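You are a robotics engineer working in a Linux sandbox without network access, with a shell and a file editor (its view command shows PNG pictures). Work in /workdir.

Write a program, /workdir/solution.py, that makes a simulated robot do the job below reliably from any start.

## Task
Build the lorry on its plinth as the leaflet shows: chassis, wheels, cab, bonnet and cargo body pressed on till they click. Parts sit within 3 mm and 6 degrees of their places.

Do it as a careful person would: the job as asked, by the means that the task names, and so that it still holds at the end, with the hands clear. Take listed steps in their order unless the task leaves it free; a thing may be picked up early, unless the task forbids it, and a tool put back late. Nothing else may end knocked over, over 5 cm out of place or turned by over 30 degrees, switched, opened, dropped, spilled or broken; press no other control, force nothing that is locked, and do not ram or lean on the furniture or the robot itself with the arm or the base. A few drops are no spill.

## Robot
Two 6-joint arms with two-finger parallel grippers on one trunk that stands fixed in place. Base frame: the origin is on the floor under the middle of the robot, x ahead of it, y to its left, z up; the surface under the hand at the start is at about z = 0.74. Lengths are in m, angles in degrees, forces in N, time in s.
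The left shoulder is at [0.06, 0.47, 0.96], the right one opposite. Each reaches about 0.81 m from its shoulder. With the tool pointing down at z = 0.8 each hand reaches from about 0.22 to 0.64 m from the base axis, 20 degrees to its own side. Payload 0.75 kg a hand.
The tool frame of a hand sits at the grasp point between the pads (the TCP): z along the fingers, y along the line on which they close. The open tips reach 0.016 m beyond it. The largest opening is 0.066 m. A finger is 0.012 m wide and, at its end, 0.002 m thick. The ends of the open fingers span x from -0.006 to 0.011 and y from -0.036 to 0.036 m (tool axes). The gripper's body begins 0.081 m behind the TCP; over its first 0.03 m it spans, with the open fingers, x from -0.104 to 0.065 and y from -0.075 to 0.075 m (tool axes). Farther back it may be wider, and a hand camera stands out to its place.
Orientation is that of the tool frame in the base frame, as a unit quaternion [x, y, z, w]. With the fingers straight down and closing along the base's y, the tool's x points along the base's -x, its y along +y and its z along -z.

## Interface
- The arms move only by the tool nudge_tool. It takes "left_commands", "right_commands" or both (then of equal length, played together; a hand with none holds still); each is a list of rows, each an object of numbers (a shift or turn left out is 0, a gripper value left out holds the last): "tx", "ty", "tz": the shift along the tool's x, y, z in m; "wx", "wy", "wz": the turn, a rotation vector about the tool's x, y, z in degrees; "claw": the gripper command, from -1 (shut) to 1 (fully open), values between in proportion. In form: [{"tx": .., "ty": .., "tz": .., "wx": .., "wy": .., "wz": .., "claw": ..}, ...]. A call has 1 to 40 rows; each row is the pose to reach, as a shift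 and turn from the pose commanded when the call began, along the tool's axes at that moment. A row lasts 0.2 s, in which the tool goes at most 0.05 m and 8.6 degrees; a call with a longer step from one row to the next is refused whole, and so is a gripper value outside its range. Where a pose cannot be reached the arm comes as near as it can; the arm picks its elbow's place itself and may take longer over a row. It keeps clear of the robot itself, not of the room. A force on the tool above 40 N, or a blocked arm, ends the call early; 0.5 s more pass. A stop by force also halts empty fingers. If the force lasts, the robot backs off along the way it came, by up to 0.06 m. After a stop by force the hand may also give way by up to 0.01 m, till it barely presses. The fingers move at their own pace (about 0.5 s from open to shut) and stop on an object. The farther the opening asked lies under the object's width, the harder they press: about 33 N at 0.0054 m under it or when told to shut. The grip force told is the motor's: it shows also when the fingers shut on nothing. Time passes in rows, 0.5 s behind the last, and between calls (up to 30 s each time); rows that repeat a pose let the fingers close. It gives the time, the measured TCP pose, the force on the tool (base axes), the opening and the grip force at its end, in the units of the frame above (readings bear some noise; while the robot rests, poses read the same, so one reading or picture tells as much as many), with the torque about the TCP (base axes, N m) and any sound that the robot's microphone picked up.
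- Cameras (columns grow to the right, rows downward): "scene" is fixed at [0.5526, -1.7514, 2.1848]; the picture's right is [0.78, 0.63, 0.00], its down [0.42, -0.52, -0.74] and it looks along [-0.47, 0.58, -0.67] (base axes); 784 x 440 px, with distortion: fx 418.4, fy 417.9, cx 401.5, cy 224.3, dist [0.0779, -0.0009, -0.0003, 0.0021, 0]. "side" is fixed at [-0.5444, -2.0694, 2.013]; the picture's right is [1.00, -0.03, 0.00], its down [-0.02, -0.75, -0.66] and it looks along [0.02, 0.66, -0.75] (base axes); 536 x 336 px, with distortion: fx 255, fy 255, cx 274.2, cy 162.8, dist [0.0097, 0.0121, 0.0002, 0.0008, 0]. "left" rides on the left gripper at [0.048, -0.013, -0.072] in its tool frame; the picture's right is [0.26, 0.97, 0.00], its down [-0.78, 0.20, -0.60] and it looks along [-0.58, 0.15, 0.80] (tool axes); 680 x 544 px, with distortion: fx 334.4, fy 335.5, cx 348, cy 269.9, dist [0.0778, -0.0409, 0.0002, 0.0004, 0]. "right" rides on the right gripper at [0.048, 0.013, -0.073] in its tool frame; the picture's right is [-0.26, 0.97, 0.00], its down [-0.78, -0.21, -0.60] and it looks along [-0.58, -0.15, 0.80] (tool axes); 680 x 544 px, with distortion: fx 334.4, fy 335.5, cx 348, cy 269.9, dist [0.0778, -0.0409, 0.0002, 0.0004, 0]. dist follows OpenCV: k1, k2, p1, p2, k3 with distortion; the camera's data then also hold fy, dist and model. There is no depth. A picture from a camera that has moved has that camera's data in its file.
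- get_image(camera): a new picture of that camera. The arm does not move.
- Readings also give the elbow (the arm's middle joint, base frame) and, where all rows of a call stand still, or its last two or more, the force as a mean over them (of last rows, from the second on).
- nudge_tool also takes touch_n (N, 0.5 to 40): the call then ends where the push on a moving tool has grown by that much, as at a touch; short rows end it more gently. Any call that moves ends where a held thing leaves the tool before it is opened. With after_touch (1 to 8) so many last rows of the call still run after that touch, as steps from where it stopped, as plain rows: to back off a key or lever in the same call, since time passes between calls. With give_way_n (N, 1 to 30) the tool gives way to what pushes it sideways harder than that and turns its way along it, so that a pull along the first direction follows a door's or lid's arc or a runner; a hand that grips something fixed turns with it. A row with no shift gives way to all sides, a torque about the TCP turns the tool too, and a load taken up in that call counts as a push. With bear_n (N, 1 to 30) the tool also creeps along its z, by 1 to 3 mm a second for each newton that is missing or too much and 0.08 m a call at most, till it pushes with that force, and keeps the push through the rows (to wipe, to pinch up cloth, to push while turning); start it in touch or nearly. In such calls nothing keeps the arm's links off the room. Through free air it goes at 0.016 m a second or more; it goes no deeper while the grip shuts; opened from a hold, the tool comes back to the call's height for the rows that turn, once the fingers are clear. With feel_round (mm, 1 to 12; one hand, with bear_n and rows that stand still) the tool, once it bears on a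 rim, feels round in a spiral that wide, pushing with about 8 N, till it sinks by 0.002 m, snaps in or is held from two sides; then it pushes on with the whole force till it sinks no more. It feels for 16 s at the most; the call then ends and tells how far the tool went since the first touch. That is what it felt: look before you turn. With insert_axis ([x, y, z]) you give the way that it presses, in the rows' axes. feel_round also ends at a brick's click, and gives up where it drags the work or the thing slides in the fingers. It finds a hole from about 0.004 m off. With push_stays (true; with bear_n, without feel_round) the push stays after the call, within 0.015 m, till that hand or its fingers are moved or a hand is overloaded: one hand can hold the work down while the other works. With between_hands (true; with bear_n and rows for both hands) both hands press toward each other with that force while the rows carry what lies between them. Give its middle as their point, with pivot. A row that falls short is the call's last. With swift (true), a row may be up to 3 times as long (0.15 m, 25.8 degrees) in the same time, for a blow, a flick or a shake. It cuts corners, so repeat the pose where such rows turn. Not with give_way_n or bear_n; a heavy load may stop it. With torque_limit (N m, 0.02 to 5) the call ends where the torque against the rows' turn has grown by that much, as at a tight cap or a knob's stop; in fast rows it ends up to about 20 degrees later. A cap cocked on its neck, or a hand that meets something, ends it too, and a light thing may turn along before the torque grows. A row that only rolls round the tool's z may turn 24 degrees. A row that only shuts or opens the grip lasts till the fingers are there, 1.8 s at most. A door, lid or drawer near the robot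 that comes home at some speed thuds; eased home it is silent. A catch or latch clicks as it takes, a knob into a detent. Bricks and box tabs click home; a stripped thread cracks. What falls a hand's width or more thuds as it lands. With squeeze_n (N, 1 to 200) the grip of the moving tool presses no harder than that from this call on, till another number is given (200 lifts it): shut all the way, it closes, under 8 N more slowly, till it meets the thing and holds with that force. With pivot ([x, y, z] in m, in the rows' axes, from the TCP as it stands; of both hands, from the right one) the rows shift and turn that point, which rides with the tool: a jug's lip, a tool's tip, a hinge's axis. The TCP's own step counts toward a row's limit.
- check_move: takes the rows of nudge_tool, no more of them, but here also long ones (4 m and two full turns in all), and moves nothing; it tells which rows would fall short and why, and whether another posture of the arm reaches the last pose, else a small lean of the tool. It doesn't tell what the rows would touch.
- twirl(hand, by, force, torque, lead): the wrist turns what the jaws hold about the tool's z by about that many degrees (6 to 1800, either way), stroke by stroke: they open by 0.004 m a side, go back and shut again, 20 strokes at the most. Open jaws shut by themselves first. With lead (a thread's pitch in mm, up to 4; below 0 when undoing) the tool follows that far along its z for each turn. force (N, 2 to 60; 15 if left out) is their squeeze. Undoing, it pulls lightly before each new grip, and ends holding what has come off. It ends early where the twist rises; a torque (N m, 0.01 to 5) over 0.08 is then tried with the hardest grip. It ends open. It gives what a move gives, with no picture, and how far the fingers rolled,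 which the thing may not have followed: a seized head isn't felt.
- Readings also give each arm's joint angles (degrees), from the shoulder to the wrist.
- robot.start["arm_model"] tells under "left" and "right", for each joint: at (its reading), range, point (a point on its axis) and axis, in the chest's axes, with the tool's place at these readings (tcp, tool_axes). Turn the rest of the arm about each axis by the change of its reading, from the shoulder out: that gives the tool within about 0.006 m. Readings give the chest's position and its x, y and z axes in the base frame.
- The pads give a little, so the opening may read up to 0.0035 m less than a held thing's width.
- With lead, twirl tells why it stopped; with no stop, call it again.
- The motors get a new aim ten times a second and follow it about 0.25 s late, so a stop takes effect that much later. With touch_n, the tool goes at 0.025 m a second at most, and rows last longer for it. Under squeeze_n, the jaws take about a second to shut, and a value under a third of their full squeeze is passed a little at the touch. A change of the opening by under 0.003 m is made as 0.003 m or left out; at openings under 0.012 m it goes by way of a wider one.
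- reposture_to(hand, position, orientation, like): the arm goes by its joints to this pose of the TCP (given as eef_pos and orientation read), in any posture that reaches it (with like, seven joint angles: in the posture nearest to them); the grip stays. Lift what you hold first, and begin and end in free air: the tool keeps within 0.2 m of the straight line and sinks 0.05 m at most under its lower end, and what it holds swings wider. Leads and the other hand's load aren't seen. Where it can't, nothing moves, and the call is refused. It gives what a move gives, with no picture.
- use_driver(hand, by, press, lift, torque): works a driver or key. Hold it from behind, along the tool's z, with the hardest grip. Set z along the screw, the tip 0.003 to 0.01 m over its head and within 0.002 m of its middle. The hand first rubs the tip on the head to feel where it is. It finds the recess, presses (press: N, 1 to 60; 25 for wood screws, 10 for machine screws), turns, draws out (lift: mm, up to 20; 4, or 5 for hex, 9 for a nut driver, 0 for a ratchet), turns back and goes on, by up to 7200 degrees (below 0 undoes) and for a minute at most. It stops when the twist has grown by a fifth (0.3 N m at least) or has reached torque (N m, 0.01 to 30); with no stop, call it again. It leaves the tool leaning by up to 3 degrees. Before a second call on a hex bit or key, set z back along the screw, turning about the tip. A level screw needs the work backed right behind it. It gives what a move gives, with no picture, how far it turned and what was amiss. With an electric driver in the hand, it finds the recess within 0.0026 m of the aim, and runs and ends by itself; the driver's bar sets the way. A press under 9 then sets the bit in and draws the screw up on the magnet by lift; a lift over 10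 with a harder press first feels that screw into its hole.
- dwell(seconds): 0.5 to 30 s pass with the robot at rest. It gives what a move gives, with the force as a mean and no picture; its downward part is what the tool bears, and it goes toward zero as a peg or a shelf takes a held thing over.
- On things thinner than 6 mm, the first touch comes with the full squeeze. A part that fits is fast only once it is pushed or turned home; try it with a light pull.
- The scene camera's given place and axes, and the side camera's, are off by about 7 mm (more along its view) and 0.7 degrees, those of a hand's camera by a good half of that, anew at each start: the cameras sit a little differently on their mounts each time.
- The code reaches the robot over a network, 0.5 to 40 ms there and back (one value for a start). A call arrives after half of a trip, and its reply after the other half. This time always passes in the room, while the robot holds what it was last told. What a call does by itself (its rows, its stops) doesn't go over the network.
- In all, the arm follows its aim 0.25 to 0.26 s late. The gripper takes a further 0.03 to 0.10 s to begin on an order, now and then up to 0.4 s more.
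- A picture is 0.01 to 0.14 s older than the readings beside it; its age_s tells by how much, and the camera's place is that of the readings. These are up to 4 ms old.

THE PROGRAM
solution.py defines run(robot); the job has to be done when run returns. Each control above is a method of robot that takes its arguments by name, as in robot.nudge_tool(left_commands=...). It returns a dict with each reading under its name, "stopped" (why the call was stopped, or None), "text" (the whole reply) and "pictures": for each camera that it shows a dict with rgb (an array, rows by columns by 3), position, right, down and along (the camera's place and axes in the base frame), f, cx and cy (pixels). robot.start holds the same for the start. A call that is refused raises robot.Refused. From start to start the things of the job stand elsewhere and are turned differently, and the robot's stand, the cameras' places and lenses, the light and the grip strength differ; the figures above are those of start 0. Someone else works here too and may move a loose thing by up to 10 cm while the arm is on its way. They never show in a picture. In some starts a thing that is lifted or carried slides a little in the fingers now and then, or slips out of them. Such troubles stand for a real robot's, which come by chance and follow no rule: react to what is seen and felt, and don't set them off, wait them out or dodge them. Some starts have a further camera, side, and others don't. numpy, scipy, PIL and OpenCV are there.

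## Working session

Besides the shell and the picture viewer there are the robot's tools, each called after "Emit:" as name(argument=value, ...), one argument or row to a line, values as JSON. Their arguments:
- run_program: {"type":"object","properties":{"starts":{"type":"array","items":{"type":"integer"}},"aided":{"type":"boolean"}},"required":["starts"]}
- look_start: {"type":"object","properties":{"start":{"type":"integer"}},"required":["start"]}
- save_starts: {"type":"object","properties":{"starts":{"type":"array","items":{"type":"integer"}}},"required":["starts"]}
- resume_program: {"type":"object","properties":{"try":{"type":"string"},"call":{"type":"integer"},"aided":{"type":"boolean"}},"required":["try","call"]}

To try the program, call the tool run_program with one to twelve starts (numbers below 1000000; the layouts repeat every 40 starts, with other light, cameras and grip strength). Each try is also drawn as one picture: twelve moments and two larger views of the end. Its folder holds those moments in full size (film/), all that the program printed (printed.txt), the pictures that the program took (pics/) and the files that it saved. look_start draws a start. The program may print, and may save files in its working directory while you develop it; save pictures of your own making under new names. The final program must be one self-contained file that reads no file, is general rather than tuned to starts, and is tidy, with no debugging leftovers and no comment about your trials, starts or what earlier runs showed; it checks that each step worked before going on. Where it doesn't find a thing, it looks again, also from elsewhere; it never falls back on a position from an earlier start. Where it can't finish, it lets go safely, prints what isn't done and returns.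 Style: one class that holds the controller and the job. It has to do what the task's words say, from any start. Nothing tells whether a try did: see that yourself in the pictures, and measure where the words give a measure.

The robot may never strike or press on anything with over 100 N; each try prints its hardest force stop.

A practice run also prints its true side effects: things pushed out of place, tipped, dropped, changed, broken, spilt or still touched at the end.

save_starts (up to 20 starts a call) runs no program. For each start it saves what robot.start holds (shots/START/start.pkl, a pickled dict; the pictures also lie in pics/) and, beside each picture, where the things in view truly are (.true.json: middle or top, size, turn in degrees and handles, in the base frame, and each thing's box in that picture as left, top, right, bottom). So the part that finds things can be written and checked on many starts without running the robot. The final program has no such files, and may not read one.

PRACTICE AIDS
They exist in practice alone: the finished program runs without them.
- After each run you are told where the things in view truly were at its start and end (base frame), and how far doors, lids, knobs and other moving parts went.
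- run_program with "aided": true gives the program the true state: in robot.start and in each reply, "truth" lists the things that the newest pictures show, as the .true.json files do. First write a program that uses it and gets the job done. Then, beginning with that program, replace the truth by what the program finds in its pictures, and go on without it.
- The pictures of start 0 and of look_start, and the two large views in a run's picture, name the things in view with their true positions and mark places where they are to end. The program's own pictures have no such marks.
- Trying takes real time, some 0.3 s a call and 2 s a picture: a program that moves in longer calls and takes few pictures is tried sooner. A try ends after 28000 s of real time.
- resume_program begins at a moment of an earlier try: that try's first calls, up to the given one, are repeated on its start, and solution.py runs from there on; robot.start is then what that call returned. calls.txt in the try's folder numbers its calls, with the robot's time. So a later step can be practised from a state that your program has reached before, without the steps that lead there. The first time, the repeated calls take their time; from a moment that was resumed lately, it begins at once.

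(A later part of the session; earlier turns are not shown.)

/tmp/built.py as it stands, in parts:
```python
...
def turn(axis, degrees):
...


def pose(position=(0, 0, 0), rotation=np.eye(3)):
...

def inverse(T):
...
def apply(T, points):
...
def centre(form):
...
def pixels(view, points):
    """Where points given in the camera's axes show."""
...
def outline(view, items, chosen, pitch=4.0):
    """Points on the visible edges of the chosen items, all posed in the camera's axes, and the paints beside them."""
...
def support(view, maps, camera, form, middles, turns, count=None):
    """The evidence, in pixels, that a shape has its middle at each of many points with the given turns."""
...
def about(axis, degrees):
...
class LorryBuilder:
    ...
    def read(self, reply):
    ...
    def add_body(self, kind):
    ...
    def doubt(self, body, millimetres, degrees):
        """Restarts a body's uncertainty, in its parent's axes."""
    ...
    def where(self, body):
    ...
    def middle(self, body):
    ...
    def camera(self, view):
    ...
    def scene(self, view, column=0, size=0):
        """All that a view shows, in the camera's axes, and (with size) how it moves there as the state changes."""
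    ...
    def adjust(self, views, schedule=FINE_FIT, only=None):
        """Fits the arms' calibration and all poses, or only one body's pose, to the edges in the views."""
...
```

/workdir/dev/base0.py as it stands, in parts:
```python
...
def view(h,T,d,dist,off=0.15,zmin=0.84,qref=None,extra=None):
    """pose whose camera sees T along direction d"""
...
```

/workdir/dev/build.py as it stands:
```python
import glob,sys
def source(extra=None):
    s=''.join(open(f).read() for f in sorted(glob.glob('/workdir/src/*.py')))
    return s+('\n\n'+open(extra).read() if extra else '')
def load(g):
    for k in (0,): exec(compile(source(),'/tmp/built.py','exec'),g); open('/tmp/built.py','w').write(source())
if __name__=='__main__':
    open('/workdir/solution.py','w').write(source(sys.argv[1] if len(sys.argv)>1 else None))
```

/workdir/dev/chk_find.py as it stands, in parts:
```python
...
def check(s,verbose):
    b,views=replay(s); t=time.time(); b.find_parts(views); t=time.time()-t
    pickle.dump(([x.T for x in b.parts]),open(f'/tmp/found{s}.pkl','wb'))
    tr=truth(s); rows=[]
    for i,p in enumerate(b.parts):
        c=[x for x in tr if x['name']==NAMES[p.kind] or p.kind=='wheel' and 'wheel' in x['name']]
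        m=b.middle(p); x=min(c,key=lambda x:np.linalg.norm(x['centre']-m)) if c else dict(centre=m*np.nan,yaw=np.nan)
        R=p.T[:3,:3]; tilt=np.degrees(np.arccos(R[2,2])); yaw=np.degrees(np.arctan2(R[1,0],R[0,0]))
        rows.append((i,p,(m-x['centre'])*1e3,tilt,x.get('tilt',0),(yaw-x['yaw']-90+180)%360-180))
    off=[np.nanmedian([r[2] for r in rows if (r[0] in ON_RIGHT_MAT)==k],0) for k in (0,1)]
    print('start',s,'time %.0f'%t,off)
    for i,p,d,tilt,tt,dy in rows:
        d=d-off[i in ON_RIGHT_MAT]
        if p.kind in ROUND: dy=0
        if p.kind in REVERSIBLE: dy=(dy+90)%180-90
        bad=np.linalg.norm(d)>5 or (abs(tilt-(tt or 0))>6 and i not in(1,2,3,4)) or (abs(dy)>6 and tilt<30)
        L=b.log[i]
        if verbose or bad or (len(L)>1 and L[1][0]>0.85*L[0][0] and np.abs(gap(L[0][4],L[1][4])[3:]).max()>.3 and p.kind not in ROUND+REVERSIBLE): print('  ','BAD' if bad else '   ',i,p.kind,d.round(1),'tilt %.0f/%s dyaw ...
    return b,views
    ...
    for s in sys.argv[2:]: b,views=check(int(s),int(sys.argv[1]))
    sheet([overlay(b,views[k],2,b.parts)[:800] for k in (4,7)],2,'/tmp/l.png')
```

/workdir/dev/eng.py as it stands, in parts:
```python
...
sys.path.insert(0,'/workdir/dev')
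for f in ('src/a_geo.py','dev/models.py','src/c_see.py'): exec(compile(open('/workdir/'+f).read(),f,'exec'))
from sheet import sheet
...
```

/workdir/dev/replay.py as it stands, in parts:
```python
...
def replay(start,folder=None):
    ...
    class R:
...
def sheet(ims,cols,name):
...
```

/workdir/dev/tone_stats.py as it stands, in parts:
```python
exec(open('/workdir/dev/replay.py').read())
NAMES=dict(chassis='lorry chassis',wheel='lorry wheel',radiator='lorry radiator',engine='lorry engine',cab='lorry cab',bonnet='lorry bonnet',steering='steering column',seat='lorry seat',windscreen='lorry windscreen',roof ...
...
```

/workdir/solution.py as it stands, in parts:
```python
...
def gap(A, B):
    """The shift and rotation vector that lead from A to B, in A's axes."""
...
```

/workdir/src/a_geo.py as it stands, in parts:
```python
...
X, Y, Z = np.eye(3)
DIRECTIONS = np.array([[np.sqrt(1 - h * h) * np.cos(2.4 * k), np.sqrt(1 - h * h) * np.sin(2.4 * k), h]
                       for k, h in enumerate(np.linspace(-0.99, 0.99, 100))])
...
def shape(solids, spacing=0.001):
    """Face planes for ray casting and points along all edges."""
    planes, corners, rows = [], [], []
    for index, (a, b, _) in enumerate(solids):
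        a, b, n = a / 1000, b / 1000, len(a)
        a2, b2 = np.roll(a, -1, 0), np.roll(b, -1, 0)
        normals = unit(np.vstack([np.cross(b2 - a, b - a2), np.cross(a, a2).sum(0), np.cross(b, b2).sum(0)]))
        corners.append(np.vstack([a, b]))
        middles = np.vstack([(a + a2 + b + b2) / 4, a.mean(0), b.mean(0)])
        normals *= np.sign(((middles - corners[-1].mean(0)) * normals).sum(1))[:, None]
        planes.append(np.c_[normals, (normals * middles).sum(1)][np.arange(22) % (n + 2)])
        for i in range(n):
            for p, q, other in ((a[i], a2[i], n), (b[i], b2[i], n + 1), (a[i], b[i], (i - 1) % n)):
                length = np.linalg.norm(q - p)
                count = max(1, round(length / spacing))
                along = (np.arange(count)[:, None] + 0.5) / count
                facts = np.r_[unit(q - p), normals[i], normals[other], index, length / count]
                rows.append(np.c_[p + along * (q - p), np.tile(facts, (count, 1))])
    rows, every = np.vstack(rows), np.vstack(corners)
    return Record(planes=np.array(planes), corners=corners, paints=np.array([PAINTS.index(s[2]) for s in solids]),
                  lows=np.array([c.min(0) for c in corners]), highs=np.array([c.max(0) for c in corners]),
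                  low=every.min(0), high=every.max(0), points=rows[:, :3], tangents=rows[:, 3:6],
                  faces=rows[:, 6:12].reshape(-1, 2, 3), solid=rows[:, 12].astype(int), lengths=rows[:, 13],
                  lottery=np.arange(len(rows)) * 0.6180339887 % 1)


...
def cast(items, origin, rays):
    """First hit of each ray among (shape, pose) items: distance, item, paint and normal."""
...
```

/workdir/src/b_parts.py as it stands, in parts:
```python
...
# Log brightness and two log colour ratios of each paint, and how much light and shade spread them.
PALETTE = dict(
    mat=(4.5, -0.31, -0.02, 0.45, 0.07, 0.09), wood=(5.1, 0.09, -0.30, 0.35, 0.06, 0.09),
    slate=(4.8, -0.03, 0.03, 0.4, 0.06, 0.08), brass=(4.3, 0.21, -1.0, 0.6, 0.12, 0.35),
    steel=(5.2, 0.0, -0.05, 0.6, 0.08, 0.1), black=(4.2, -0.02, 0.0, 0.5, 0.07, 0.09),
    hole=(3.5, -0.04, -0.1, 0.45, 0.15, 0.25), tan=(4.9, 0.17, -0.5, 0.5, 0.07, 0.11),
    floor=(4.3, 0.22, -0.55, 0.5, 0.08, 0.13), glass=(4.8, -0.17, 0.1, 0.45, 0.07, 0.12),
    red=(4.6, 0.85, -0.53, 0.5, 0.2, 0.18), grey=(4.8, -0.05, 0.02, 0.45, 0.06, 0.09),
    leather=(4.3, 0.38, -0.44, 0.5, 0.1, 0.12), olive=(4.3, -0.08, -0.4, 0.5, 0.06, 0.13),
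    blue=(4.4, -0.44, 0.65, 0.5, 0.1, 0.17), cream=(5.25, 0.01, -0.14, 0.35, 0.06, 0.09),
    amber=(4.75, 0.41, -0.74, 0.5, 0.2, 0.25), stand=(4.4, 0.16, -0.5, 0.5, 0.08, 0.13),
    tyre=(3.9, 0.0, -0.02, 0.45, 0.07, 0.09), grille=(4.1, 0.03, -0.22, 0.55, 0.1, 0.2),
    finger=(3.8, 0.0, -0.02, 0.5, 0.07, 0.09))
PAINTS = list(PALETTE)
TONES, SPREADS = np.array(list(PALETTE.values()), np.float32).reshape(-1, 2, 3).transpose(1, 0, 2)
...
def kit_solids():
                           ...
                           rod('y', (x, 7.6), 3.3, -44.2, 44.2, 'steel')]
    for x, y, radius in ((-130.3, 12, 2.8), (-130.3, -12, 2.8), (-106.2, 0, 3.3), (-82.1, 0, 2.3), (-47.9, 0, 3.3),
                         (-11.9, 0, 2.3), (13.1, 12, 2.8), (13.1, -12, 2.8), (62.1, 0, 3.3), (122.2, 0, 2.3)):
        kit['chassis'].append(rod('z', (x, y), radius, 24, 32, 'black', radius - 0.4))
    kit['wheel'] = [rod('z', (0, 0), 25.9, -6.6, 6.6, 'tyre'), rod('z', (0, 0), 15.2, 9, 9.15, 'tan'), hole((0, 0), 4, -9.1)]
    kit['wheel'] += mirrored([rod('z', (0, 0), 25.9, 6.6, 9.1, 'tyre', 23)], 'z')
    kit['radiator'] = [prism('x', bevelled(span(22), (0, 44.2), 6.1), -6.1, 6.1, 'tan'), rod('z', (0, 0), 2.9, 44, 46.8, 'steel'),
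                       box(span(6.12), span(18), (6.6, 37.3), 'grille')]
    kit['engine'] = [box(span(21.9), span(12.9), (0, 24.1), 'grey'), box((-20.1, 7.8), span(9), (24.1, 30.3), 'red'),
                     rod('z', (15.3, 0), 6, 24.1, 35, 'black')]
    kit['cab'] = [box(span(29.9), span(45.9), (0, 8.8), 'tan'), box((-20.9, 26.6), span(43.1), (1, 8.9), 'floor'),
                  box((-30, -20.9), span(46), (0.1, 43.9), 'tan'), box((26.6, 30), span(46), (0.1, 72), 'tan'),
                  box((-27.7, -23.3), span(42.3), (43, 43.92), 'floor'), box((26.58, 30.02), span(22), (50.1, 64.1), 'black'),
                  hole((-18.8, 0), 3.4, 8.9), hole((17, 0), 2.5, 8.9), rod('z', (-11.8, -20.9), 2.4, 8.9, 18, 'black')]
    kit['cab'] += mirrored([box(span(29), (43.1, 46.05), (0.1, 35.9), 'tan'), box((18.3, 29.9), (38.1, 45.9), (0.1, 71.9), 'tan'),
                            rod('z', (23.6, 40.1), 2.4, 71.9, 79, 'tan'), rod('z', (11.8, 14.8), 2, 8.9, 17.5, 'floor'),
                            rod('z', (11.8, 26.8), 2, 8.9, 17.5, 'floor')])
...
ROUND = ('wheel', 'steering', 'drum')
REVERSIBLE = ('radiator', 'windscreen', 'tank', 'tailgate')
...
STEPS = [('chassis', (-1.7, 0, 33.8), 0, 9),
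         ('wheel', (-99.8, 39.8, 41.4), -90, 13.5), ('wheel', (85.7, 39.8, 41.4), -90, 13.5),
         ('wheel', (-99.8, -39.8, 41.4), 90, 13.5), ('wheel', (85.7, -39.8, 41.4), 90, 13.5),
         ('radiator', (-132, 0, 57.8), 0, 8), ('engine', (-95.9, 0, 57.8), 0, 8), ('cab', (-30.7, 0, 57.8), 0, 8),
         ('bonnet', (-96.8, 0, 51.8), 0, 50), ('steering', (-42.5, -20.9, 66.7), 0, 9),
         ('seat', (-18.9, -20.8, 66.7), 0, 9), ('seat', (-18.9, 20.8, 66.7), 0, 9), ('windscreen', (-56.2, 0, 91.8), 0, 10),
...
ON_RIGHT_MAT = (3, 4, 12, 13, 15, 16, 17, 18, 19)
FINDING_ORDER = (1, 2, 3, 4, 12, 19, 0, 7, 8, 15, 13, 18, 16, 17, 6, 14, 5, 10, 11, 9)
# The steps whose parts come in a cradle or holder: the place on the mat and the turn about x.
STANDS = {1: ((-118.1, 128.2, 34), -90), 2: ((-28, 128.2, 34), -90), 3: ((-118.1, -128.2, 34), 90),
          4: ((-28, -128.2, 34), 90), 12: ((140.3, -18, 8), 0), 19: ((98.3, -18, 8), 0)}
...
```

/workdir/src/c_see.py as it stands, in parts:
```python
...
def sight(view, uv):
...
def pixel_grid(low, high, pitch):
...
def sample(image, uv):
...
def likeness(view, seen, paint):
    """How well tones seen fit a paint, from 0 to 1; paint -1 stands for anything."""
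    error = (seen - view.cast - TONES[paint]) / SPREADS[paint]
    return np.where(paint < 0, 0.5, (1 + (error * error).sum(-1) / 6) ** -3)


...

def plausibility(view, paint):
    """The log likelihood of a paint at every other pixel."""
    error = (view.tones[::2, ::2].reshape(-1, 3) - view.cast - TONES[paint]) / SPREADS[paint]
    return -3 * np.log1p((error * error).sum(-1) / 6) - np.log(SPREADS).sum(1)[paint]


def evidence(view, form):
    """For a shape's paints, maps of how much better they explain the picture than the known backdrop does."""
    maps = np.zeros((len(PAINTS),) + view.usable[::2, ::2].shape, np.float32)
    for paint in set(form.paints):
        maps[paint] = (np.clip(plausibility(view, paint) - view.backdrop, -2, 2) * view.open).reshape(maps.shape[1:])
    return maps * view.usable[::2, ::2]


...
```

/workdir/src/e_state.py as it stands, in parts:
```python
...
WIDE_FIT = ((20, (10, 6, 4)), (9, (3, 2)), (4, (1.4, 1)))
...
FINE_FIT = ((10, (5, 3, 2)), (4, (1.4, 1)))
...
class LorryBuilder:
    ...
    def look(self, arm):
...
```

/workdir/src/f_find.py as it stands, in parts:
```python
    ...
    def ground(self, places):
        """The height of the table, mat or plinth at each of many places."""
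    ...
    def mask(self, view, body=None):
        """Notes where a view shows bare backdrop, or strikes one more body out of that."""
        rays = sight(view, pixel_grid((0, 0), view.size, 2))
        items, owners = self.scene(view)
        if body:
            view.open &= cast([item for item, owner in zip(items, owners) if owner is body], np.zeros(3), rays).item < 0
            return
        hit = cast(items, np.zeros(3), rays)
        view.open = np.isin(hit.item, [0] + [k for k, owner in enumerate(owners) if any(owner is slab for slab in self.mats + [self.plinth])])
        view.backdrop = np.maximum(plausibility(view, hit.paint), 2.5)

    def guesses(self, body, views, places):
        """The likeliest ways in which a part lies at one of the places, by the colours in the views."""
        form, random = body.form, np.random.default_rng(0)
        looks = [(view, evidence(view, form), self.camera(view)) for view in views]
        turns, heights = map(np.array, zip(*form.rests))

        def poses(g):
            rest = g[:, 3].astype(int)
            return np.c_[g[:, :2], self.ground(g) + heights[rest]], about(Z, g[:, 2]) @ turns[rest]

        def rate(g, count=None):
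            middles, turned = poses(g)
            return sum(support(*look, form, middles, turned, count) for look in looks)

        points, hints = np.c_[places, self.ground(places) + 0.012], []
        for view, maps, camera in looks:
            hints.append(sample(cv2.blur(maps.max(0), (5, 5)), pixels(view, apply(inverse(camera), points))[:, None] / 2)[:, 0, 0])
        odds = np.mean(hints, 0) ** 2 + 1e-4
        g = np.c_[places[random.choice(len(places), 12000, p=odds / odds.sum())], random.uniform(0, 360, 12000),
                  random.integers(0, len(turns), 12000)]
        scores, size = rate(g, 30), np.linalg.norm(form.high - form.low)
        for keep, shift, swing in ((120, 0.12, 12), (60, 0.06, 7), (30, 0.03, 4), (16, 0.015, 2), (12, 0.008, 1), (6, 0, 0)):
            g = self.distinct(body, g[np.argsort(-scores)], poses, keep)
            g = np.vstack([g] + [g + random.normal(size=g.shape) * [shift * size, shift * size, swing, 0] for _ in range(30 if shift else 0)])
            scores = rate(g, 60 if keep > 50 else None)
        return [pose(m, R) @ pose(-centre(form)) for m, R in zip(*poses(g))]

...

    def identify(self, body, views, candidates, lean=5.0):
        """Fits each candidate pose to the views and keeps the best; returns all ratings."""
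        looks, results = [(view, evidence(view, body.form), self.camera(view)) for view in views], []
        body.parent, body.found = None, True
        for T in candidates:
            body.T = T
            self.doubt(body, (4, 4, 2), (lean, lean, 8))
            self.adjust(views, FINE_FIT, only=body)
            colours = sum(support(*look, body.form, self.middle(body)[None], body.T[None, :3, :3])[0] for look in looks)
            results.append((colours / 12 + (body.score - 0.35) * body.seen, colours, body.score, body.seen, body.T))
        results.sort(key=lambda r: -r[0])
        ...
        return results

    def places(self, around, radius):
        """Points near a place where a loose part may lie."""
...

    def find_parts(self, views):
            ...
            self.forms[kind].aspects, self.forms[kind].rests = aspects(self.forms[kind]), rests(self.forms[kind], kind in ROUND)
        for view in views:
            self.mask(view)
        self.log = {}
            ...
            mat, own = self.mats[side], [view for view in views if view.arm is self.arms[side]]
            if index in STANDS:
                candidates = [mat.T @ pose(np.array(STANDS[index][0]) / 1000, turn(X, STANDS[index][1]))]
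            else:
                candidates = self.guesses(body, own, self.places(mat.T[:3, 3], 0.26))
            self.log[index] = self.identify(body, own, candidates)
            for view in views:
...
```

```bash
cd /workdir && python3 - <<'E'
import re
p='src/b_parts.py'; s=open(p).read()
a=s.index('PALETTE = dict('); b=s.index('PAINTS = list')
s=s[:a]+'''PALETTE = dict(
    mat=(4.5, -0.33, -0.02, 0.45, 0.07, 0.08), wood=(5.1, 0.10, -0.31, 0.35, 0.06, 0.08),
    slate=(4.8, -0.04, 0.03, 0.4, 0.06, 0.07), brass=(4.2, 0.21, -1.05, 0.6, 0.12, 0.35),
    steel=(5.1, -0.02, -0.05, 0.6, 0.08, 0.1), black=(4.25, -0.045, 0.0, 0.45, 0.07, 0.08),
    hole=(3.5, -0.08, -0.06, 0.45, 0.15, 0.25), tan=(4.95, 0.16, -0.51, 0.45, 0.07, 0.1),
    floor=(4.35, 0.21, -0.56, 0.45, 0.07, 0.12), glass=(4.8, -0.2, 0.13, 0.45, 0.07, 0.12),
    red=(4.6, 0.83, -0.5, 0.45, 0.2, 0.16), grey=(5.0, -0.07, 0.02, 0.4, 0.06, 0.07),
    iron=(4.55, -0.08, 0.01, 0.45, 0.07, 0.08), leather=(4.3, 0.37, -0.46, 0.45, 0.1, 0.12),
    olive=(4.35, -0.085, -0.42, 0.45, 0.06, 0.12), blue=(4.5, -0.47, 0.68, 0.5, 0.12, 0.16),
    cream=(5.35, 0.02, -0.14, 0.35, 0.06, 0.08), amber=(4.85, 0.42, -0.73, 0.45, 0.2, 0.28),
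    stand=(4.45, 0.16, -0.52, 0.5, 0.08, 0.13), tyre=(3.95, -0.02, -0.01, 0.45, 0.07, 0.08),
    grille=(4.0, -0.05, -0.18, 0.55, 0.14, 0.2), finger=(3.8, 0.0, -0.02, 0.5, 0.07, 0.09))
'''+s[b:]
s=s.replace("(0, 24.1), 'grey')","(0, 24.1), 'iron')").replace("16, 17, 6, 14, 5,","16, 17, 14, 6, 5,")
open(p,'w').write(s)
p='src/c_see.py'; s=open(p).read()
s=s.replace("np.clip(plausibility(view, paint) - view.backdrop, -2, 2)","np.clip(plausibility(view, paint) - view.backdrop - 0.5, -2, 2)")
open(p,'w').write(s)
p='src/f_find.py'; s=open(p).read()
s=s.replace("results.append((colours / 12 + (body.score - 0.35) * body.seen, colours,","rating = (max(colours, 0) / 12 * min(body.score / 0.55, 1) + (body.score - 0.35) * body.seen) * (1 + 0.02 * body.T[2, 2])\n            results.append((rating, colours,")
s=s.replace("(12, 0.008, 1), (6, 0, 0))","(12, 0.008, 1), (8, 0, 0))")
open(p,'w').write(s)
p='dev/chk_find.py'; s=open(p).read()
s=s.replace("bad=np.linalg.norm(d)>5","bad=p.score<0.45 or np.linalg.norm(d)>5").replace("if verbose or bad or (len(L)>1 and L[1][0]>0.85*L[0][0] and np.abs(gap(L[0][4],L[1][4])[3:]).max()>.3 and p.kind not in ROUND+REVERSIBLE)","if verbose or bad or (p.kind not in ROUND+REVERSIBLE and any(l[0]>0.9*L[0][0] and np.abs(gap(L[0][4],l[4])[3:]).max()>.4 for l in L[1:]))")
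open(p,'w').write(s)
E
export OMP_NUM_THREADS=1 OPENBLAS_NUM_THREADS=1
(python3 dev/chk_find.py 0 3 5 6 11 13 17 20 >/tmp/o1 & sleep 1; python3 dev/chk_find.py 0 24 27 28 31 36 39 >/tmp/o2; wait); cat /tmp/o1 /tmp/o2
```

```text
start 3 time 26 [array([-12.32,   6.15,   0.72]), array([-6.24,  4.11,  0.4 ])]
       10 seat [ 0.   0.  -1.1] tilt 0/0 dyaw 1 583 c441 e0.54 | 553 c417 e0.53 | 167 c363 e0.30
start 5 time 25 [array([0.71, 2.92, 0.56]), array([ 1.58,  1.18, -0.07])]
   BAD 15 cargo [-1.8 -0.  -1.5] tilt 10/0 dyaw 2 4449 c4392 e0.51 | 3813 c4091 e0.47 | 3588 c3759 e0.50
start 6 time 27 [array([1.8 , 2.44, 0.84]), array([4.43, 0.98, 0.78])]
       13 roof [-0.4 -0.2 -0. ] tilt 0/0 dyaw 1 2758 c2376 e0.69 | 2667 c2344 e0.61 | 2481 c2331 e0.68
start 11 time 29 [array([-3.22,  6.07,  0.69]), array([0.21, 5.48, 0.33])]
   BAD 11 seat [-1.1 -0.1  0. ] tilt 1/0 dyaw -0 246 c241 e0.45 | 23 c139 e0.26 | 11 c182 e0.22
       13 roof [-0.1  0.1 -0.2] tilt 1/0 dyaw 1 1823 c1611 e0.67 | 1792 c1699 e0.67 | 1755 c1661 e0.67
   BAD 15 cargo [-0.9  0.7 -3. ] tilt 13/0 dyaw 0 7219 c7022 e0.53 | 6625 c7260 e0.49 | 6143 c6895 e0.46
start 13 time 29 [array([3.86, 0.33, 0.78]), array([ 0.95, -1.51,  0.95])]
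       15 cargo [-0.9  0.5  0.2] tilt 5/0 dyaw -1 7138 c7041 e0.52 | 6807 c7446 e0.49 | 5470 c7137 e0.42
   BAD 18 wheel [nan nan nan] tilt 15/0 dyaw 0 808 c565 e0.62 | 336 c169 e0.59 | -44 c85 e0.19
start 17 time 29 [array([ 4.37, -8.09,  1.  ]), array([ -4.28, -10.26,   0.41])]
   BAD 18 wheel [nan nan nan] tilt 17/0 dyaw 0 1192 c824 e0.66 | 501 c281 e0.58 | -98 c92 e0.16
start 20 time 29 [array([-6.7 ,  7.3 ,  1.15]), array([1.34, 7.61, 0.49])]
       13 roof [-1.   0.8 -0.6] tilt 0/0 dyaw 1 1866 c1644 e0.68 | 1851 c1737 e0.68 | 1799 c1640 e0.56
   BAD 15 cargo [-1.4 -1.5  5.9] tilt 176/0 dyaw 1 6853 c7498 e0.49 | 6737 c7740 e0.45 | 5548 c7768 e0.39
   BAD 18 wheel [nan nan nan] tilt 9/0 dyaw 0 765 c496 e0.62 | 354 c176 e0.57 | -98 c11 e0.16
start 24 time 26 [array([8.89, 1.59, 0.88]), array([11.31,  1.04,  0.29])]
       10 seat [-0.2 -0.7  0.3] tilt 1/0 dyaw 0 438 c377 e0.50 | 414 c283 e0.63 | 191 c270 e0.36
       13 roof [-0.4  0.   0.2] tilt 0/0 dyaw 1 2439 c2141 e0.67 | 2352 c2107 e0.58 | 2204 c2088 e0.70
   BAD 15 cargo [-0.4 -0.7  4.2] tilt 179/0 dyaw 0 6547 c6916 e0.50 | 5950 c6382 e0.48 | 5676 c6815 e0.44
   BAD 17 drum [ 1.   4.  -2.7] tilt 93/65 dyaw 0 40 c61 e0.36 | 31 c60 e0.33 | 13 c-0 e0.68
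start 27 time 26 [array([-2.49, -0.39,  1.22]), array([-3.72, -1.87,  0.58])]
       7 cab [-0.7  0.1  0. ] tilt 90/90 dyaw -29 5734 c4935 e0.70 | 5334 c4830 e0.63 | 3023 c4279 e0.37
   BAD 9 steering [ 0.5 -0.8 -0.4] tilt 84/84 dyaw 0 42 c82 e0.32 | 6 c64 e0.26 | -1 c4 e0.01
       13 roof [-0.  -0.   0.1] tilt 1/0 dyaw 1 2750 c2421 e0.63 | 2748 c2493 e0.55 | 2698 c2582 e0.63
start 28 time 29 [array([2.67, 0.35, 0.92]), array([ 5.49, -0.02,  0.21])]
   BAD 1 wheel [nan nan nan] tilt 89/0 dyaw 0 270 c299 e0.44
   BAD 9 steering [-1.   0.  -1.8] tilt 2/0 dyaw 0 69 c44 e0.43 | -15 c27 e0.19 | -65 c-10 e0.18
       13 roof [ 0.1  0.1 -0. ] tilt 1/0 dyaw 1 3145 c2739 e0.72 | 2962 c2803 e0.70 | 2845 c2690 e0.69
start 31 time 29 [array([0.54, 4.28, 1.03]), array([-0.81,  3.83,  0.4 ])]
   BAD 9 steering [-0.3  0.1 -0.7] tilt 83/82 dyaw 0 46 c96 e0.31 | -4 c66 e0.22 | -63 c76 e0.09
start 36 time 29 [array([ 0.13, -2.12,  1.15]), array([-0.84, -2.78,  0.54])]
   BAD 1 wheel [nan nan nan] tilt 90/0 dyaw 0 320 c364 e0.43
   BAD 9 steering [-0.1  0.  -0.5] tilt 1/0 dyaw 0 57 c45 e0.41 | -14 c45 e0.15 | -30 c46 e0.11
   BAD 11 seat [-0.3 -0.4  0.6] tilt 2/0 dyaw -1 293 c332 e0.40 | -32 c40 e0.12 | -38 c115 e0.24
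start 39 time 30 [array([-2.69,  5.44,  1.14]), array([2.87, 4.87, 0.75])]
       10 seat [-1.5 -0.8 -0.9] tilt 89/90 dyaw 13 422 c312 e0.59 | 421 c432 e0.45 | 329 c244 e0.59
   BAD 11 seat [-0.6  0.   0. ] tilt 0/0 dyaw 1 419 c430 e0.45 | 143 c316 e0.30 | 116 c234 e0.32
   BAD 15 cargo [-1.4 -1.9  4.4] tilt 179/0 dyaw 1 7312 c7339 e0.53 | 7002 c7454 e0.49 | 6026 c7230 e0.45
```

```bash
cd /workdir && cat >> dev/replay.py <<'E'
def crop(b,view,body,size=300,dots=True,pad=1.25):
    P=apply(inverse(b.camera(view))@b.where(body),np.vstack(body.form.corners)); uv=pixels(view,P); c=(uv.min(0)+uv.max(0))/2; h=np.ptp(uv,axis=0).max()/2*pad+4
    k=size/(2*h); M=np.array([[k,0,-k*(c[0]-h)],[0,k,-k*(c[1]-h)]]); im=cv2.warpAffine(view.rgb,M,(size,size),flags=cv2.INTER_CUBIC)
    im=(255*np.clip(im/255,0,1)**0.7).astype(np.uint8); items,owners=b.scene(view)
    if dots:
        e=outline(view,items,[i for i,o in enumerate(owners) if o is body],max(1.0,5/k))
        for u,v in e.uv@M[:,:2].T+M[:,2]: cv2.circle(im,(int(round(u)),int(round(v))),1,(255,0,255),-1)
    return im
E
cat > /tmp/b.py <<'E'
exec(open('/workdir/dev/replay.py').read())
ims=[]
for s,i,vs in((20,15,(6,7,10)),(27,9,(0,2,4)),(36,9,(1,3,4)),(36,11,(0,1,3))):
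    b,views=replay(s); Ts=pickle.load(open(f'/tmp/found{s}.pkl','rb')); b.parts=[b.add_body(k) for k,*_ in STEPS]
    for p,T in zip(b.parts,Ts): p.T,p.found=T,True
    p=b.parts[i]
    if i==15:
        p.T=pose(b.middle(p)-[0,0,.004],turn(Z,0.8))@pose(-centre(p.form)); b.doubt(p,(4,4,1),(1,1,4)); b.adjust(views[6:],WIDE_FIT,only=p); print(p.score,p.T)
    ims+=[crop(b,views[k],p) for k in vs]
sheet(ims,6,'/tmp/l.png')
E
python3 /tmp/b.py
```

```text
0.6802321808929811 [[ 1.   -0.01  0.    0.47]
 [ 0.01  1.   -0.   -0.13]
 [-0.    0.    1.    0.75]
 [ 0.    0.    0.    1.  ]]
```

View /tmp/l.png

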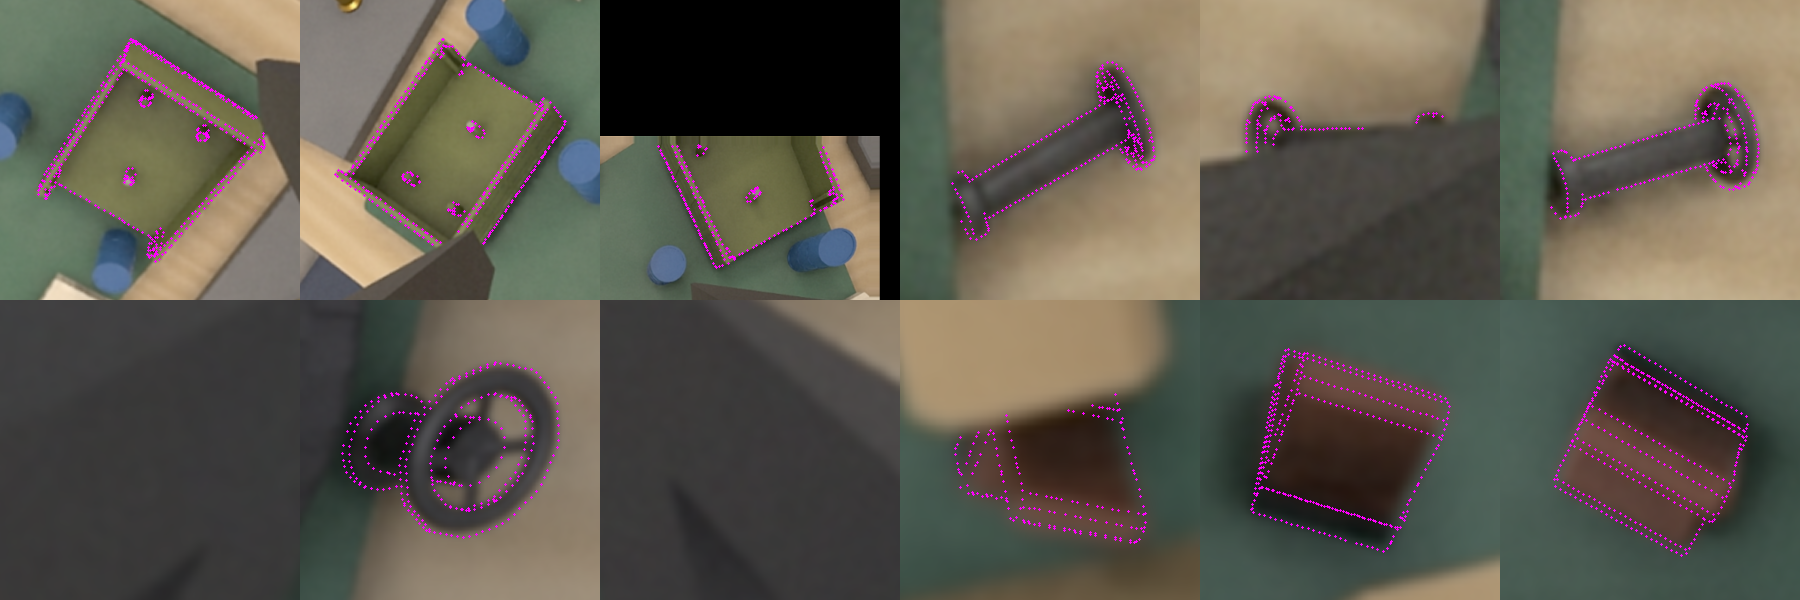

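```bash
cd /workdir && python3 - <<'E'
p='src/f_find.py'; s=open(p).read()
s=s.replace('''            rest = g[:, 3].astype(int)
            return np.c_[g[:, :2], self.ground(g) + heights[rest]], about(Z, g[:, 2]) @ turns[rest]
''','''            rest, arm = g[:, 3].astype(int), 0.3 * size * g[:, 4:]
            levels = np.array([self.ground(g[:, :2] + arm * way) for way in ((0, 1), (0, -1), (-1, 0), (1, 0))])
            lean = Rotation.from_rotvec(np.c_[(levels[::2] - levels[1::2]).T * 2 / size, np.zeros(len(g))]).as_matrix()
            return np.c_[g[:, :2], levels.mean(0) + heights[rest]], lean @ about(Z, g[:, 2]) @ turns[rest]
''')
s=s.replace('''            return sum(support(*look, form, middles, turned, count) for look in looks)
''','''            return sum(support(*look, form, middles, turned, count) for look in looks) * (1 + 0.12 * (g[:, 3] == 0))
''')
s=s.replace("form, random = body.form, np.random.default_rng(0)","form, size, random = body.form, np.linalg.norm(body.form.high - body.form.low), np.random.default_rng(0)")
s=s.replace("random.integers(0, len(turns), 12000)]","random.integers(0, len(turns), 12000), random.integers(0, 2, 12000) * (size < 0.09)]")
s=s.replace("scores, size = rate(g, 30), np.linalg.norm(form.high - form.low)","scores = rate(g, 30)")
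s=s.replace("[shift * size, shift * size, swing, 0]","[shift * size, shift * size, swing, 0, 0]")
s=s.replace('''            g = np.vstack([g] + [g + random''','''            g = np.vstack([g] + [np.c_[g[:, :4], 1 - g[:, 4]]] * int(shift > 0 and size < 0.09) + [g + random''')
s=s.replace("def identify(self, body, views, candidates, lean=5.0):","def identify(self, body, views, candidates):")
s=s.replace('''            self.doubt(body, (4, 4, 2), (lean, lean, 8))
            self.adjust(views, FINE_FIT, only=body)
''','''            large = np.linalg.norm(body.form.high - body.form.low) > 0.09
            self.doubt(body, *(((6, 6, 1), (0.5, 0.5, 6)) if large else ((4, 4, 2), (5, 5, 8))))
            self.adjust(views, WIDE_FIT if large else FINE_FIT, only=body)
''')
open(p,'w').write(s)
p='dev/chk_find.py'; s=open(p).read()
s=s.replace("bad=p.score<0.45 or np.linalg.norm(d)>5 or (abs(tilt-(tt or 0))>6 and i not in(1,2,3,4))","bad=p.score<0.3 or np.linalg.norm(d)>5 or (abs(tilt-(tt or 0))>6 and p.kind!='wheel')")
open(p,'w').write(s)
E
export OMP_NUM_THREADS=1 OPENBLAS_NUM_THREADS=1
(python3 dev/chk_find.py 0 3 5 6 11 13 17 20 >/tmp/o1 & sleep 1; python3 dev/chk_find.py 0 24 27 28 31 36 39 >/tmp/o2; wait); cat /tmp/o1 /tmp/o2 | cut -c1-150
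```

```text
start 3 time 31 [array([-12.31,   6.17,   0.67]), array([-6.28,  4.12,  0.4 ])]
       10 seat [ 0.   0.  -1.1] tilt 0/0 dyaw 1 578 c440 e0.54 | 547 c413 e0.53 | 182 c361 e0.31
       13 roof [-0.6  0.5  0.1] tilt 1/0 dyaw 1 3287 c2914 e0.64 | 2977 c2797 e0.67 | 2941 c2648 e0.58
start 5 time 30 [array([0.71, 2.92, 0.58]), array([1.45, 1.14, 0.34])]
start 6 time 30 [array([1.82, 2.44, 0.82]), array([4.49, 1.03, 0.69])]
       13 roof [-0.4 -0.2 -0.1] tilt 0/0 dyaw 1 2736 c2362 e0.69 | 2652 c2342 e0.61 | 2388 c2211 e0.67
start 11 time 32 [array([-3.23,  6.05,  0.7 ]), array([0.17, 5.07, 0.18])]
       13 roof [-0.1  0.5  0. ] tilt 0/0 dyaw 1 1822 c1614 e0.66 | 1777 c1690 e0.65 | 1741 c1637 e0.63
start 13 time 31 [array([3.87, 0.33, 0.77]), array([ 0.94, -1.49,  0.29])]
   BAD 15 cargo [-0.6  2.  -0.6] tilt 0/0 dyaw 179 6411 c6560 e0.50 | 6237 c7120 e0.47 | 5705 c6890 e0.45
start 17 time 30 [array([ 4.42, -8.11,  0.93]), array([ -4.31, -10.27,   0.41])]
start 20 time 31 [array([-6.7 ,  7.27,  1.13]), array([ 1.54,  7.58, -0.01])]
       13 roof [-1.3  0.8 -0.1] tilt 0/0 dyaw 1 1865 c1646 e0.67 | 1843 c1725 e0.64 | 1703 c1587 e0.67
start 24 time 30 [array([8.92, 1.58, 0.87]), array([11.01,  1.05,  0.05])]
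       10 seat [-0.3 -0.7  0.4] tilt 1/0 dyaw -0 447 c384 e0.50 | 417 c374 e0.49 | 414 c283 e0.63
       13 roof [-0.1  0.   0.4] tilt 0/0 dyaw 1 2435 c2140 e0.67 | 2350 c2112 e0.57 | 2202 c2044 e0.70
   BAD 17 drum [ 0.1  1.1 -0.8] tilt 117/65 dyaw 0 83 c47 e0.54 | 83 c51 e0.51 | 35 c66 e0.33
start 27 time 30 [array([-2.49, -0.38,  1.11]), array([-3.66, -1.85,  0.36])]
       7 cab [-0.6  0.1  0. ] tilt 90/90 dyaw -23 5759 c4959 e0.70 | 5321 c4819 e0.62 | 2673 c3897 e0.36
       13 roof [0.  0.  0.2] tilt 0/0 dyaw 0 2758 c2427 e0.64 | 2738 c2492 e0.55 | 2699 c2579 e0.61
start 28 time 30 [array([2.66, 0.3 , 0.9 ]), array([5.45, 0.  , 0.09])]
       13 roof [0.2 0.1 0.1] tilt 1/0 dyaw 1 3206 c2743 e0.73 | 2954 c2798 e0.69 | 2926 c2722 e0.70
start 31 time 29 [array([0.54, 4.29, 1.  ]), array([-0.86,  3.82,  0.38])]
start 36 time 30 [array([ 0.12, -2.15,  1.15]), array([-0.8 , -2.8 ,  0.42])]
start 39 time 31 [array([-2.56,  5.41,  0.46]), array([2.84, 4.86, 0.27])]
   BAD 5 radiator [ 0.   1.9 -1. ] tilt 85/0 dyaw 0 104 c16 e0.57 | 6 c8 e0.36 | -3 c10 e0.01
       10 seat [-0.8  0.   0.9] tilt 1/0 dyaw 1 427 c435 e0.45 | 423 c313 e0.59 | 326 c242 e0.59
```

```bash
cd /workdir && cat > /tmp/b.py <<'E'
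exec(open('/workdir/dev/replay.py').read())
ims=[]
for s,i,vs in((39,5,(0,1,2,3,4,5)),(13,15,(6,7,8,9,10,11))):
    b,views=replay(s); Ts=pickle.load(open(f'/tmp/found{s}.pkl','rb')); b.parts=[b.add_body(k) for k,*_ in STEPS]
    for p,T in zip(b.parts,Ts): p.T,p.found=T,True
    p=b.parts[i]
    ims+=[crop(b,views[k],p,pad=1.6 if i==5 else 1.2) for k in vs]
sheet(ims,6,'/tmp/l.png')
E
python3 /tmp/b.py
```

```text
(no output)
```

View /tmp/l.png

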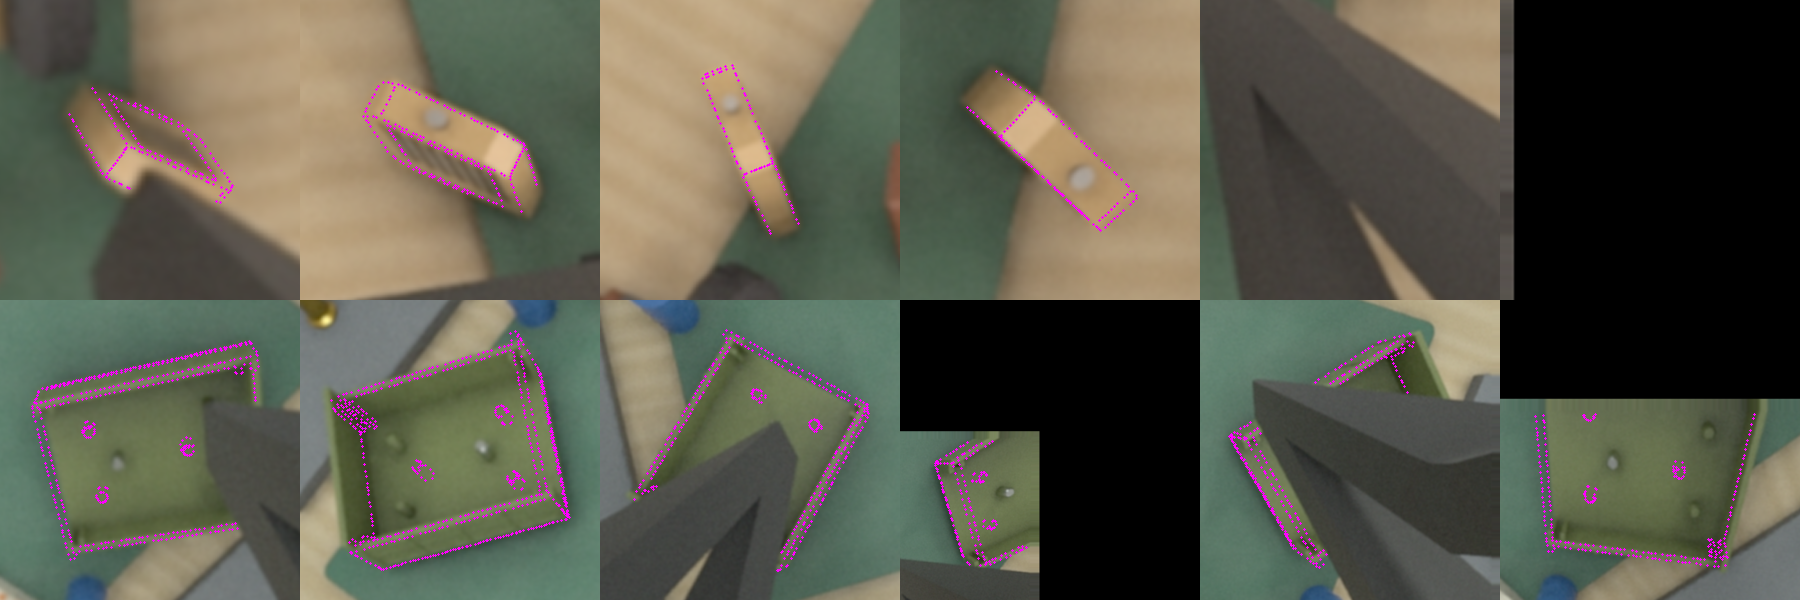

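```bash
cd /workdir && python3 - <<'E'
p='src/c_see.py'; s=open(p).read()
s=s.replace("- view.cast - TONES[paint]) / SPREADS[paint]\n    return -3 * np.log1p","- view.cast - TONES[paint]) / SPREADS[paint] * np.float32([1.1, 1.4, 1.4])\n    return -3 * np.log1p")
s=s.replace("- view.backdrop - 0.5, -2, 2)","- view.backdrop - 0.3, -3, 2)")
s+='''

def coverage(view, maps, form, T):
    """The evidence, in pixels, for a shape posed in the camera's axes."""
    uv = pixels(view, apply(T, np.vstack(form.corners))) / 2
    low, high = (np.clip(corner, 0, maps.shape[:0:-1]).astype(int) for corner in (uv.min(0), uv.max(0) + 1))
    pitch = 1 + int(max(high - low) / 100)
    grid = pixel_grid(low, high, pitch).astype(int)
    paint = cast([(form, T)], np.zeros(3), sight(view, 2 * grid)).paint
    return 4 * pitch ** 2 * maps[paint, grid[:, 1], grid[:, 0]][paint >= 0].sum()


def distinct(kind, size, middles, turns, count):
    """The indices of the first few poses that differ clearly from those before them."""
    axes = turns[:, :, 2] if kind in ROUND else turns.reshape(-1, 9) / np.sqrt(2)
    kept, left = [], np.arange(len(middles))
    while len(left) and len(kept) < count:
        kept.append(left[0])
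        apart = np.linalg.norm(axes[left] - axes[left[0]], axis=1)
        if kind in REVERSIBLE:
            apart = np.minimum(apart, np.linalg.norm(axes[left] - axes[left[0]] * np.tile([-1, -1, 1], 3), axis=1))
        left = left[(apart > 0.6) | (np.linalg.norm(middles[left] - middles[left[0]], axis=1) > 0.015 + 0.15 * size)]
    return kept
'''
open(p,'w').write(s)
p='src/a_geo.py'; s=open(p).read()
s=s.replace("low=every.min(0), high=every.max(0),","low=every.min(0), high=every.max(0), size=np.linalg.norm(np.ptp(every, axis=0)),\n                 ")
open(p,'w').write(s)
p='src/f_find.py'; s=open(p).read()
a=s.index("    def guesses("); b=s.index("    def places(")
s=s[:a]+'''    def guesses(self, body, looks, places):
        """The likeliest ways in which a part lies at one of the places, by the colours in the views."""
        form, random, count = body.form, np.random.default_rng(0), 12000
        turns, heights = map(np.array, zip(*form.rests))
        leans = int(form.size < LARGE)

        def poses(g):
            """Rows of x, y, yaw, rest and whether it leans on a slab's edge, as middles and turns."""
            rest, arm = g[:, 3].astype(int), 0.3 * form.size * g[:, 4:]
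            levels = np.array([self.ground(g[:, :2] + arm * way) for way in ((0, 1), (0, -1), (-1, 0), (1, 0))])
            lean = Rotation.from_rotvec(np.c_[(levels[::2] - levels[1::2]).T * 2 / form.size, np.zeros(len(g))]).as_matrix()
            return np.c_[g[:, :2], levels.mean(0) + heights[rest]], lean @ about(Z, g[:, 2]) @ turns[rest]

        points = np.c_[places, self.ground(places) + 0.012]
        hints = [sample(cv2.blur(maps.max(0), (5, 5)), pixels(view, apply(inverse(camera), points))[:, None] / 2).ravel()
                 for view, maps, camera in looks]
        odds = np.mean(hints, 0) ** 2 + 1e-4
        g = np.c_[places[random.choice(len(places), count, p=odds / odds.sum())], random.uniform(0, 360, count),
                  random.integers(0, len(turns), count), random.integers(0, 1 + leans, count)]
        for detail, keep, jitter in ((30, 120, 0.12), (60, 60, 0.06), (60, 30, 0.03), (150, 16, 0.015), (150, 12, 0.008), (150, 5, 0)):
            middles, turned = poses(g)
            order = np.argsort(-sum(support(*look, form, middles, turned, detail) for look in looks) * (1 + 0.12 * (g[:, 3] == 0)))
            g = g[order[distinct(body.kind, form.size, middles[order], turned[order], keep)]]
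            if jitter:
                spread = np.array([form.size, form.size, 110, 0, 0]) * jitter
                g = np.vstack([g, np.c_[g[:, :4], leans - g[:, 4]]] + [g + random.normal(size=g.shape) * spread for _ in range(30)])
        return [pose(middle, R) @ pose(-centre(form)) for middle, R in zip(*poses(g))]

    def rate(self, body, looks, T):
        """Fits a part from a guessed pose, and rates the result by its colours and edges."""
        body.parent, body.T, body.found, large = None, T, True, body.form.size > LARGE
        self.doubt(body, *(((6, 6, 1), (0.5, 0.5, 6)) if large else ((4, 4, 2), (5, 5, 8))))
        self.adjust([look[0] for look in looks], WIDE_FIT if large else FINE_FIT, only=body)
        colours = sum(coverage(view, maps, body.form, inverse(camera) @ body.T) for view, maps, camera in looks) / 12
        rating = max(colours, 0) * min(body.score / 0.55, 1) + (body.score - 0.3) * body.seen
        return Record(rating=rating * (1 + 0.02 * body.T[2, 2]), colours=colours, score=body.score, seen=body.seen, T=body.T)

    def identify(self, body, views, places=None, T=None):
        """Finds how a part lies, at one of the places or near a pose; returns the ratings of all distinct ways."""
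        form, looks = body.form, [(view, evidence(view, body.form), self.camera(view)) for view in views]
        fits = [self.rate(body, looks, guess) for guess in ([T] if places is None else self.guesses(body, looks, places))]
        best = max(fits, key=lambda fit: fit.rating).T
        if places is not None:
            middle, variants = apply(best, centre(form)), best[:3, :3] @ QUARTER_TURNS
            variants = variants[(variants[:, 2] @ np.array([R[2] for R, _ in form.rests]).T).max(1) > 0.85]
            middles = np.tile(middle, (len(variants), 1))
            colours = sum(support(*look, form, middles, variants) for look in looks)
            likely = [k for k in np.argsort(-colours) if colours[k] > 0.6 * colours.max() or variants[k, 2, 2] > 0.85]
            turns = np.concatenate([[best[:3, :3]], variants[likely]])
            for k in distinct(body.kind, form.size, np.zeros((len(turns), 3)), turns, 8)[1:]:
                fits.append(self.rate(body, looks, pose(middle, turns[k]) @ pose(-centre(form))))
        fits.sort(key=lambda fit: -fit.rating)
        poses = np.array([fit.T @ pose(centre(form)) for fit in fits])
        body.T, body.score, body.seen = fits[0].T, fits[0].score, fits[0].seen
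        self.doubt(body, (2, 2, 1.5), (3, 3, 4))
        return [fits[k] for k in distinct(body.kind, form.size, poses[:, :3, 3], poses[:, :3, :3], 4)]

'''+s[b:]
a=s.index("            if index in STANDS:"); b=s.index("            for view in views:\n                self.mask(view, body)")
s=s[:a]+'''            if index in STANDS:
                self.log[index] = self.identify(body, own, T=mat.T @ pose(np.array(STANDS[index][0]) / 1000, turn(X, STANDS[index][1])))
            else:
                self.log[index] = self.identify(body, own, self.places(mat.T[:3, 3], 0.26))
'''+s[b:]
open(p,'w').write(s)
p='src/a_geo.py'; s=open(p).read()
s=s.replace("DIRECTIONS = np.array","QUARTER_TURNS = Rotation.create_group('O').as_matrix()\nDIRECTIONS = np.array",1)
open(p,'w').write(s)
p='src/e_state.py'; s=open(p).read()
s=s.replace("PARK = ","LARGE = 0.09\nPARK = ")
open(p,'w').write(s)
p='dev/chk_find.py'; s=open(p).read()
s=s.replace("L=b.log[i]","L=[(f.rating,f.colours*12,f.score,f.seen,f.T) for f in b.log[i]]").replace("(p.kind not in ROUND+REVERSIBLE and any(l[0]>0.9*L[0][0] and np.abs(gap(L[0][4],l[4])[3:]).max()>.4 for l in L[1:]))","any(l[0]>0.93*L[0][0] and np.linalg.norm(apply(l[4],centre(p.form))-b.middle(p))<.02 for l in L[1:])")
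open(p,'w').write(s)
E
export OMP_NUM_THREADS=1 OPENBLAS_NUM_THREADS=1
(python3 dev/chk_find.py 0 3 5 6 11 13 17 20 >/tmp/o1 & sleep 1; python3 dev/chk_find.py 0 24 27 28 31 36 39 >/tmp/o2; wait); cat /tmp/o1 /tmp/o2 | cut -c1-150 | sed 's/\[array.*//'
```

```text
start 3 time 31 
start 5 time 31 
   BAD 17 drum [ 29.6 105.3  -8.2] tilt 91/0 dyaw 0 -10 c-74 e0.15 | -26 c-212 e0.04 | -27 c0 e0.04
start 6 time 32 
start 11 time 32 
start 13 time 33 
start 17 time 30 
start 20 time 31 
start 24 time 31 
   BAD 17 drum [-90.8 -66.9   0.8] tilt 90/65 dyaw 0 -24 c0 e0.07 | -33 c0 e0.05 | -40 c0 e0.05
start 27 time 31 
   BAD 9 steering [0.  0.4 0. ] tilt 100/84 dyaw 0 60 c106 e0.30 | 59 c88 e0.32 | 5 c2 e0.31
start 28 time 32 
   BAD 9 steering [ -83.2 -270.9   -2.1] tilt 80/0 dyaw 0 -13 c-6 e0.20 | -49 c72 e0.12 | -63 c74 e0.11
start 31 time 31 
start 36 time 31 
   BAD 6 engine [ 320.8 -227.9  -10.3] tilt 170/0 dyaw 104 30 c167 e0.18 | 30 c139 e0.20 | 11 c172 e0.12
   BAD 9 steering [ 220.6 -282.   -18.4] tilt 96/0 dyaw 0 -24 c78 e0.11 | -26 c77 e0.11 | -56 c36 e0.07
start 39 time 30 
```

```bash
cd /workdir && python3 - <<'E'
p='src/c_see.py'; s=open(p).read()
s=s.replace("def plausibility(view, paint):","def plausibility(view, paint, strictness=1.0):")
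s=s.replace("* np.float32([1.1, 1.4, 1.4])\n    return -3 * np.log1p((error * error).sum(-1) / 6) - np.log(SPREADS).sum(1)[paint]","* np.float32([1, strictness, strictness])\n    return -3 * np.log1p((error * error).sum(-1) / 6)")
s=s.replace("- view.backdrop - 0.3, -3, 2)","- view.backdrop, -3, 2)")
open(p,'w').write(s)
p='src/f_find.py'; s=open(p).read()
s=s.replace("np.maximum(plausibility(view, hit.paint), 2.5)","np.maximum(plausibility(view, hit.paint, 1.7) + 0.8, -2.6)")
open(p,'w').write(s)
E
export OMP_NUM_THREADS=1 OPENBLAS_NUM_THREADS=1
(python3 dev/chk_find.py 0 3 5 6 11 13 17 20 >/tmp/o1 & sleep 1; python3 dev/chk_find.py 0 24 27 28 31 36 39 >/tmp/o2; wait); cat /tmp/o1 /tmp/o2 | cut -c1-150 | sed 's/\[array.*//'
```

```text
start 3 time 32 
start 5 time 31 
start 6 time 32 
start 11 time 32 
start 13 time 38 
start 17 time 37 
start 20 time 36 
start 24 time 33 
   BAD 17 drum [ 0.1  1.1 -0.8] tilt 117/65 dyaw 0 401 c367 e0.54 | 397 c372 e0.51 | 154 c311 e0.28
start 27 time 33 
       9 steering [ 0.5 -0.9 -0.4] tilt 84/84 dyaw 0 78 c123 e0.32 | 78 c138 e0.30 | 3 c5 e0.30
   BAD 15 cargo [-0.   2.7  1.8] tilt 21/0 dyaw -0 6698 c8035 e0.43 | 6560 c8084 e0.44 | 6287 c8297 e0.41
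start 28 time 30 
start 31 time 31 
start 36 time 37 
   BAD 9 steering [ 223.2 -280.4  -18.6] tilt 83/0 dyaw 0 -39 c94 e0.06 | -48 c92 e0.08 | -54 c66 e0.07
start 39 time 38 
```

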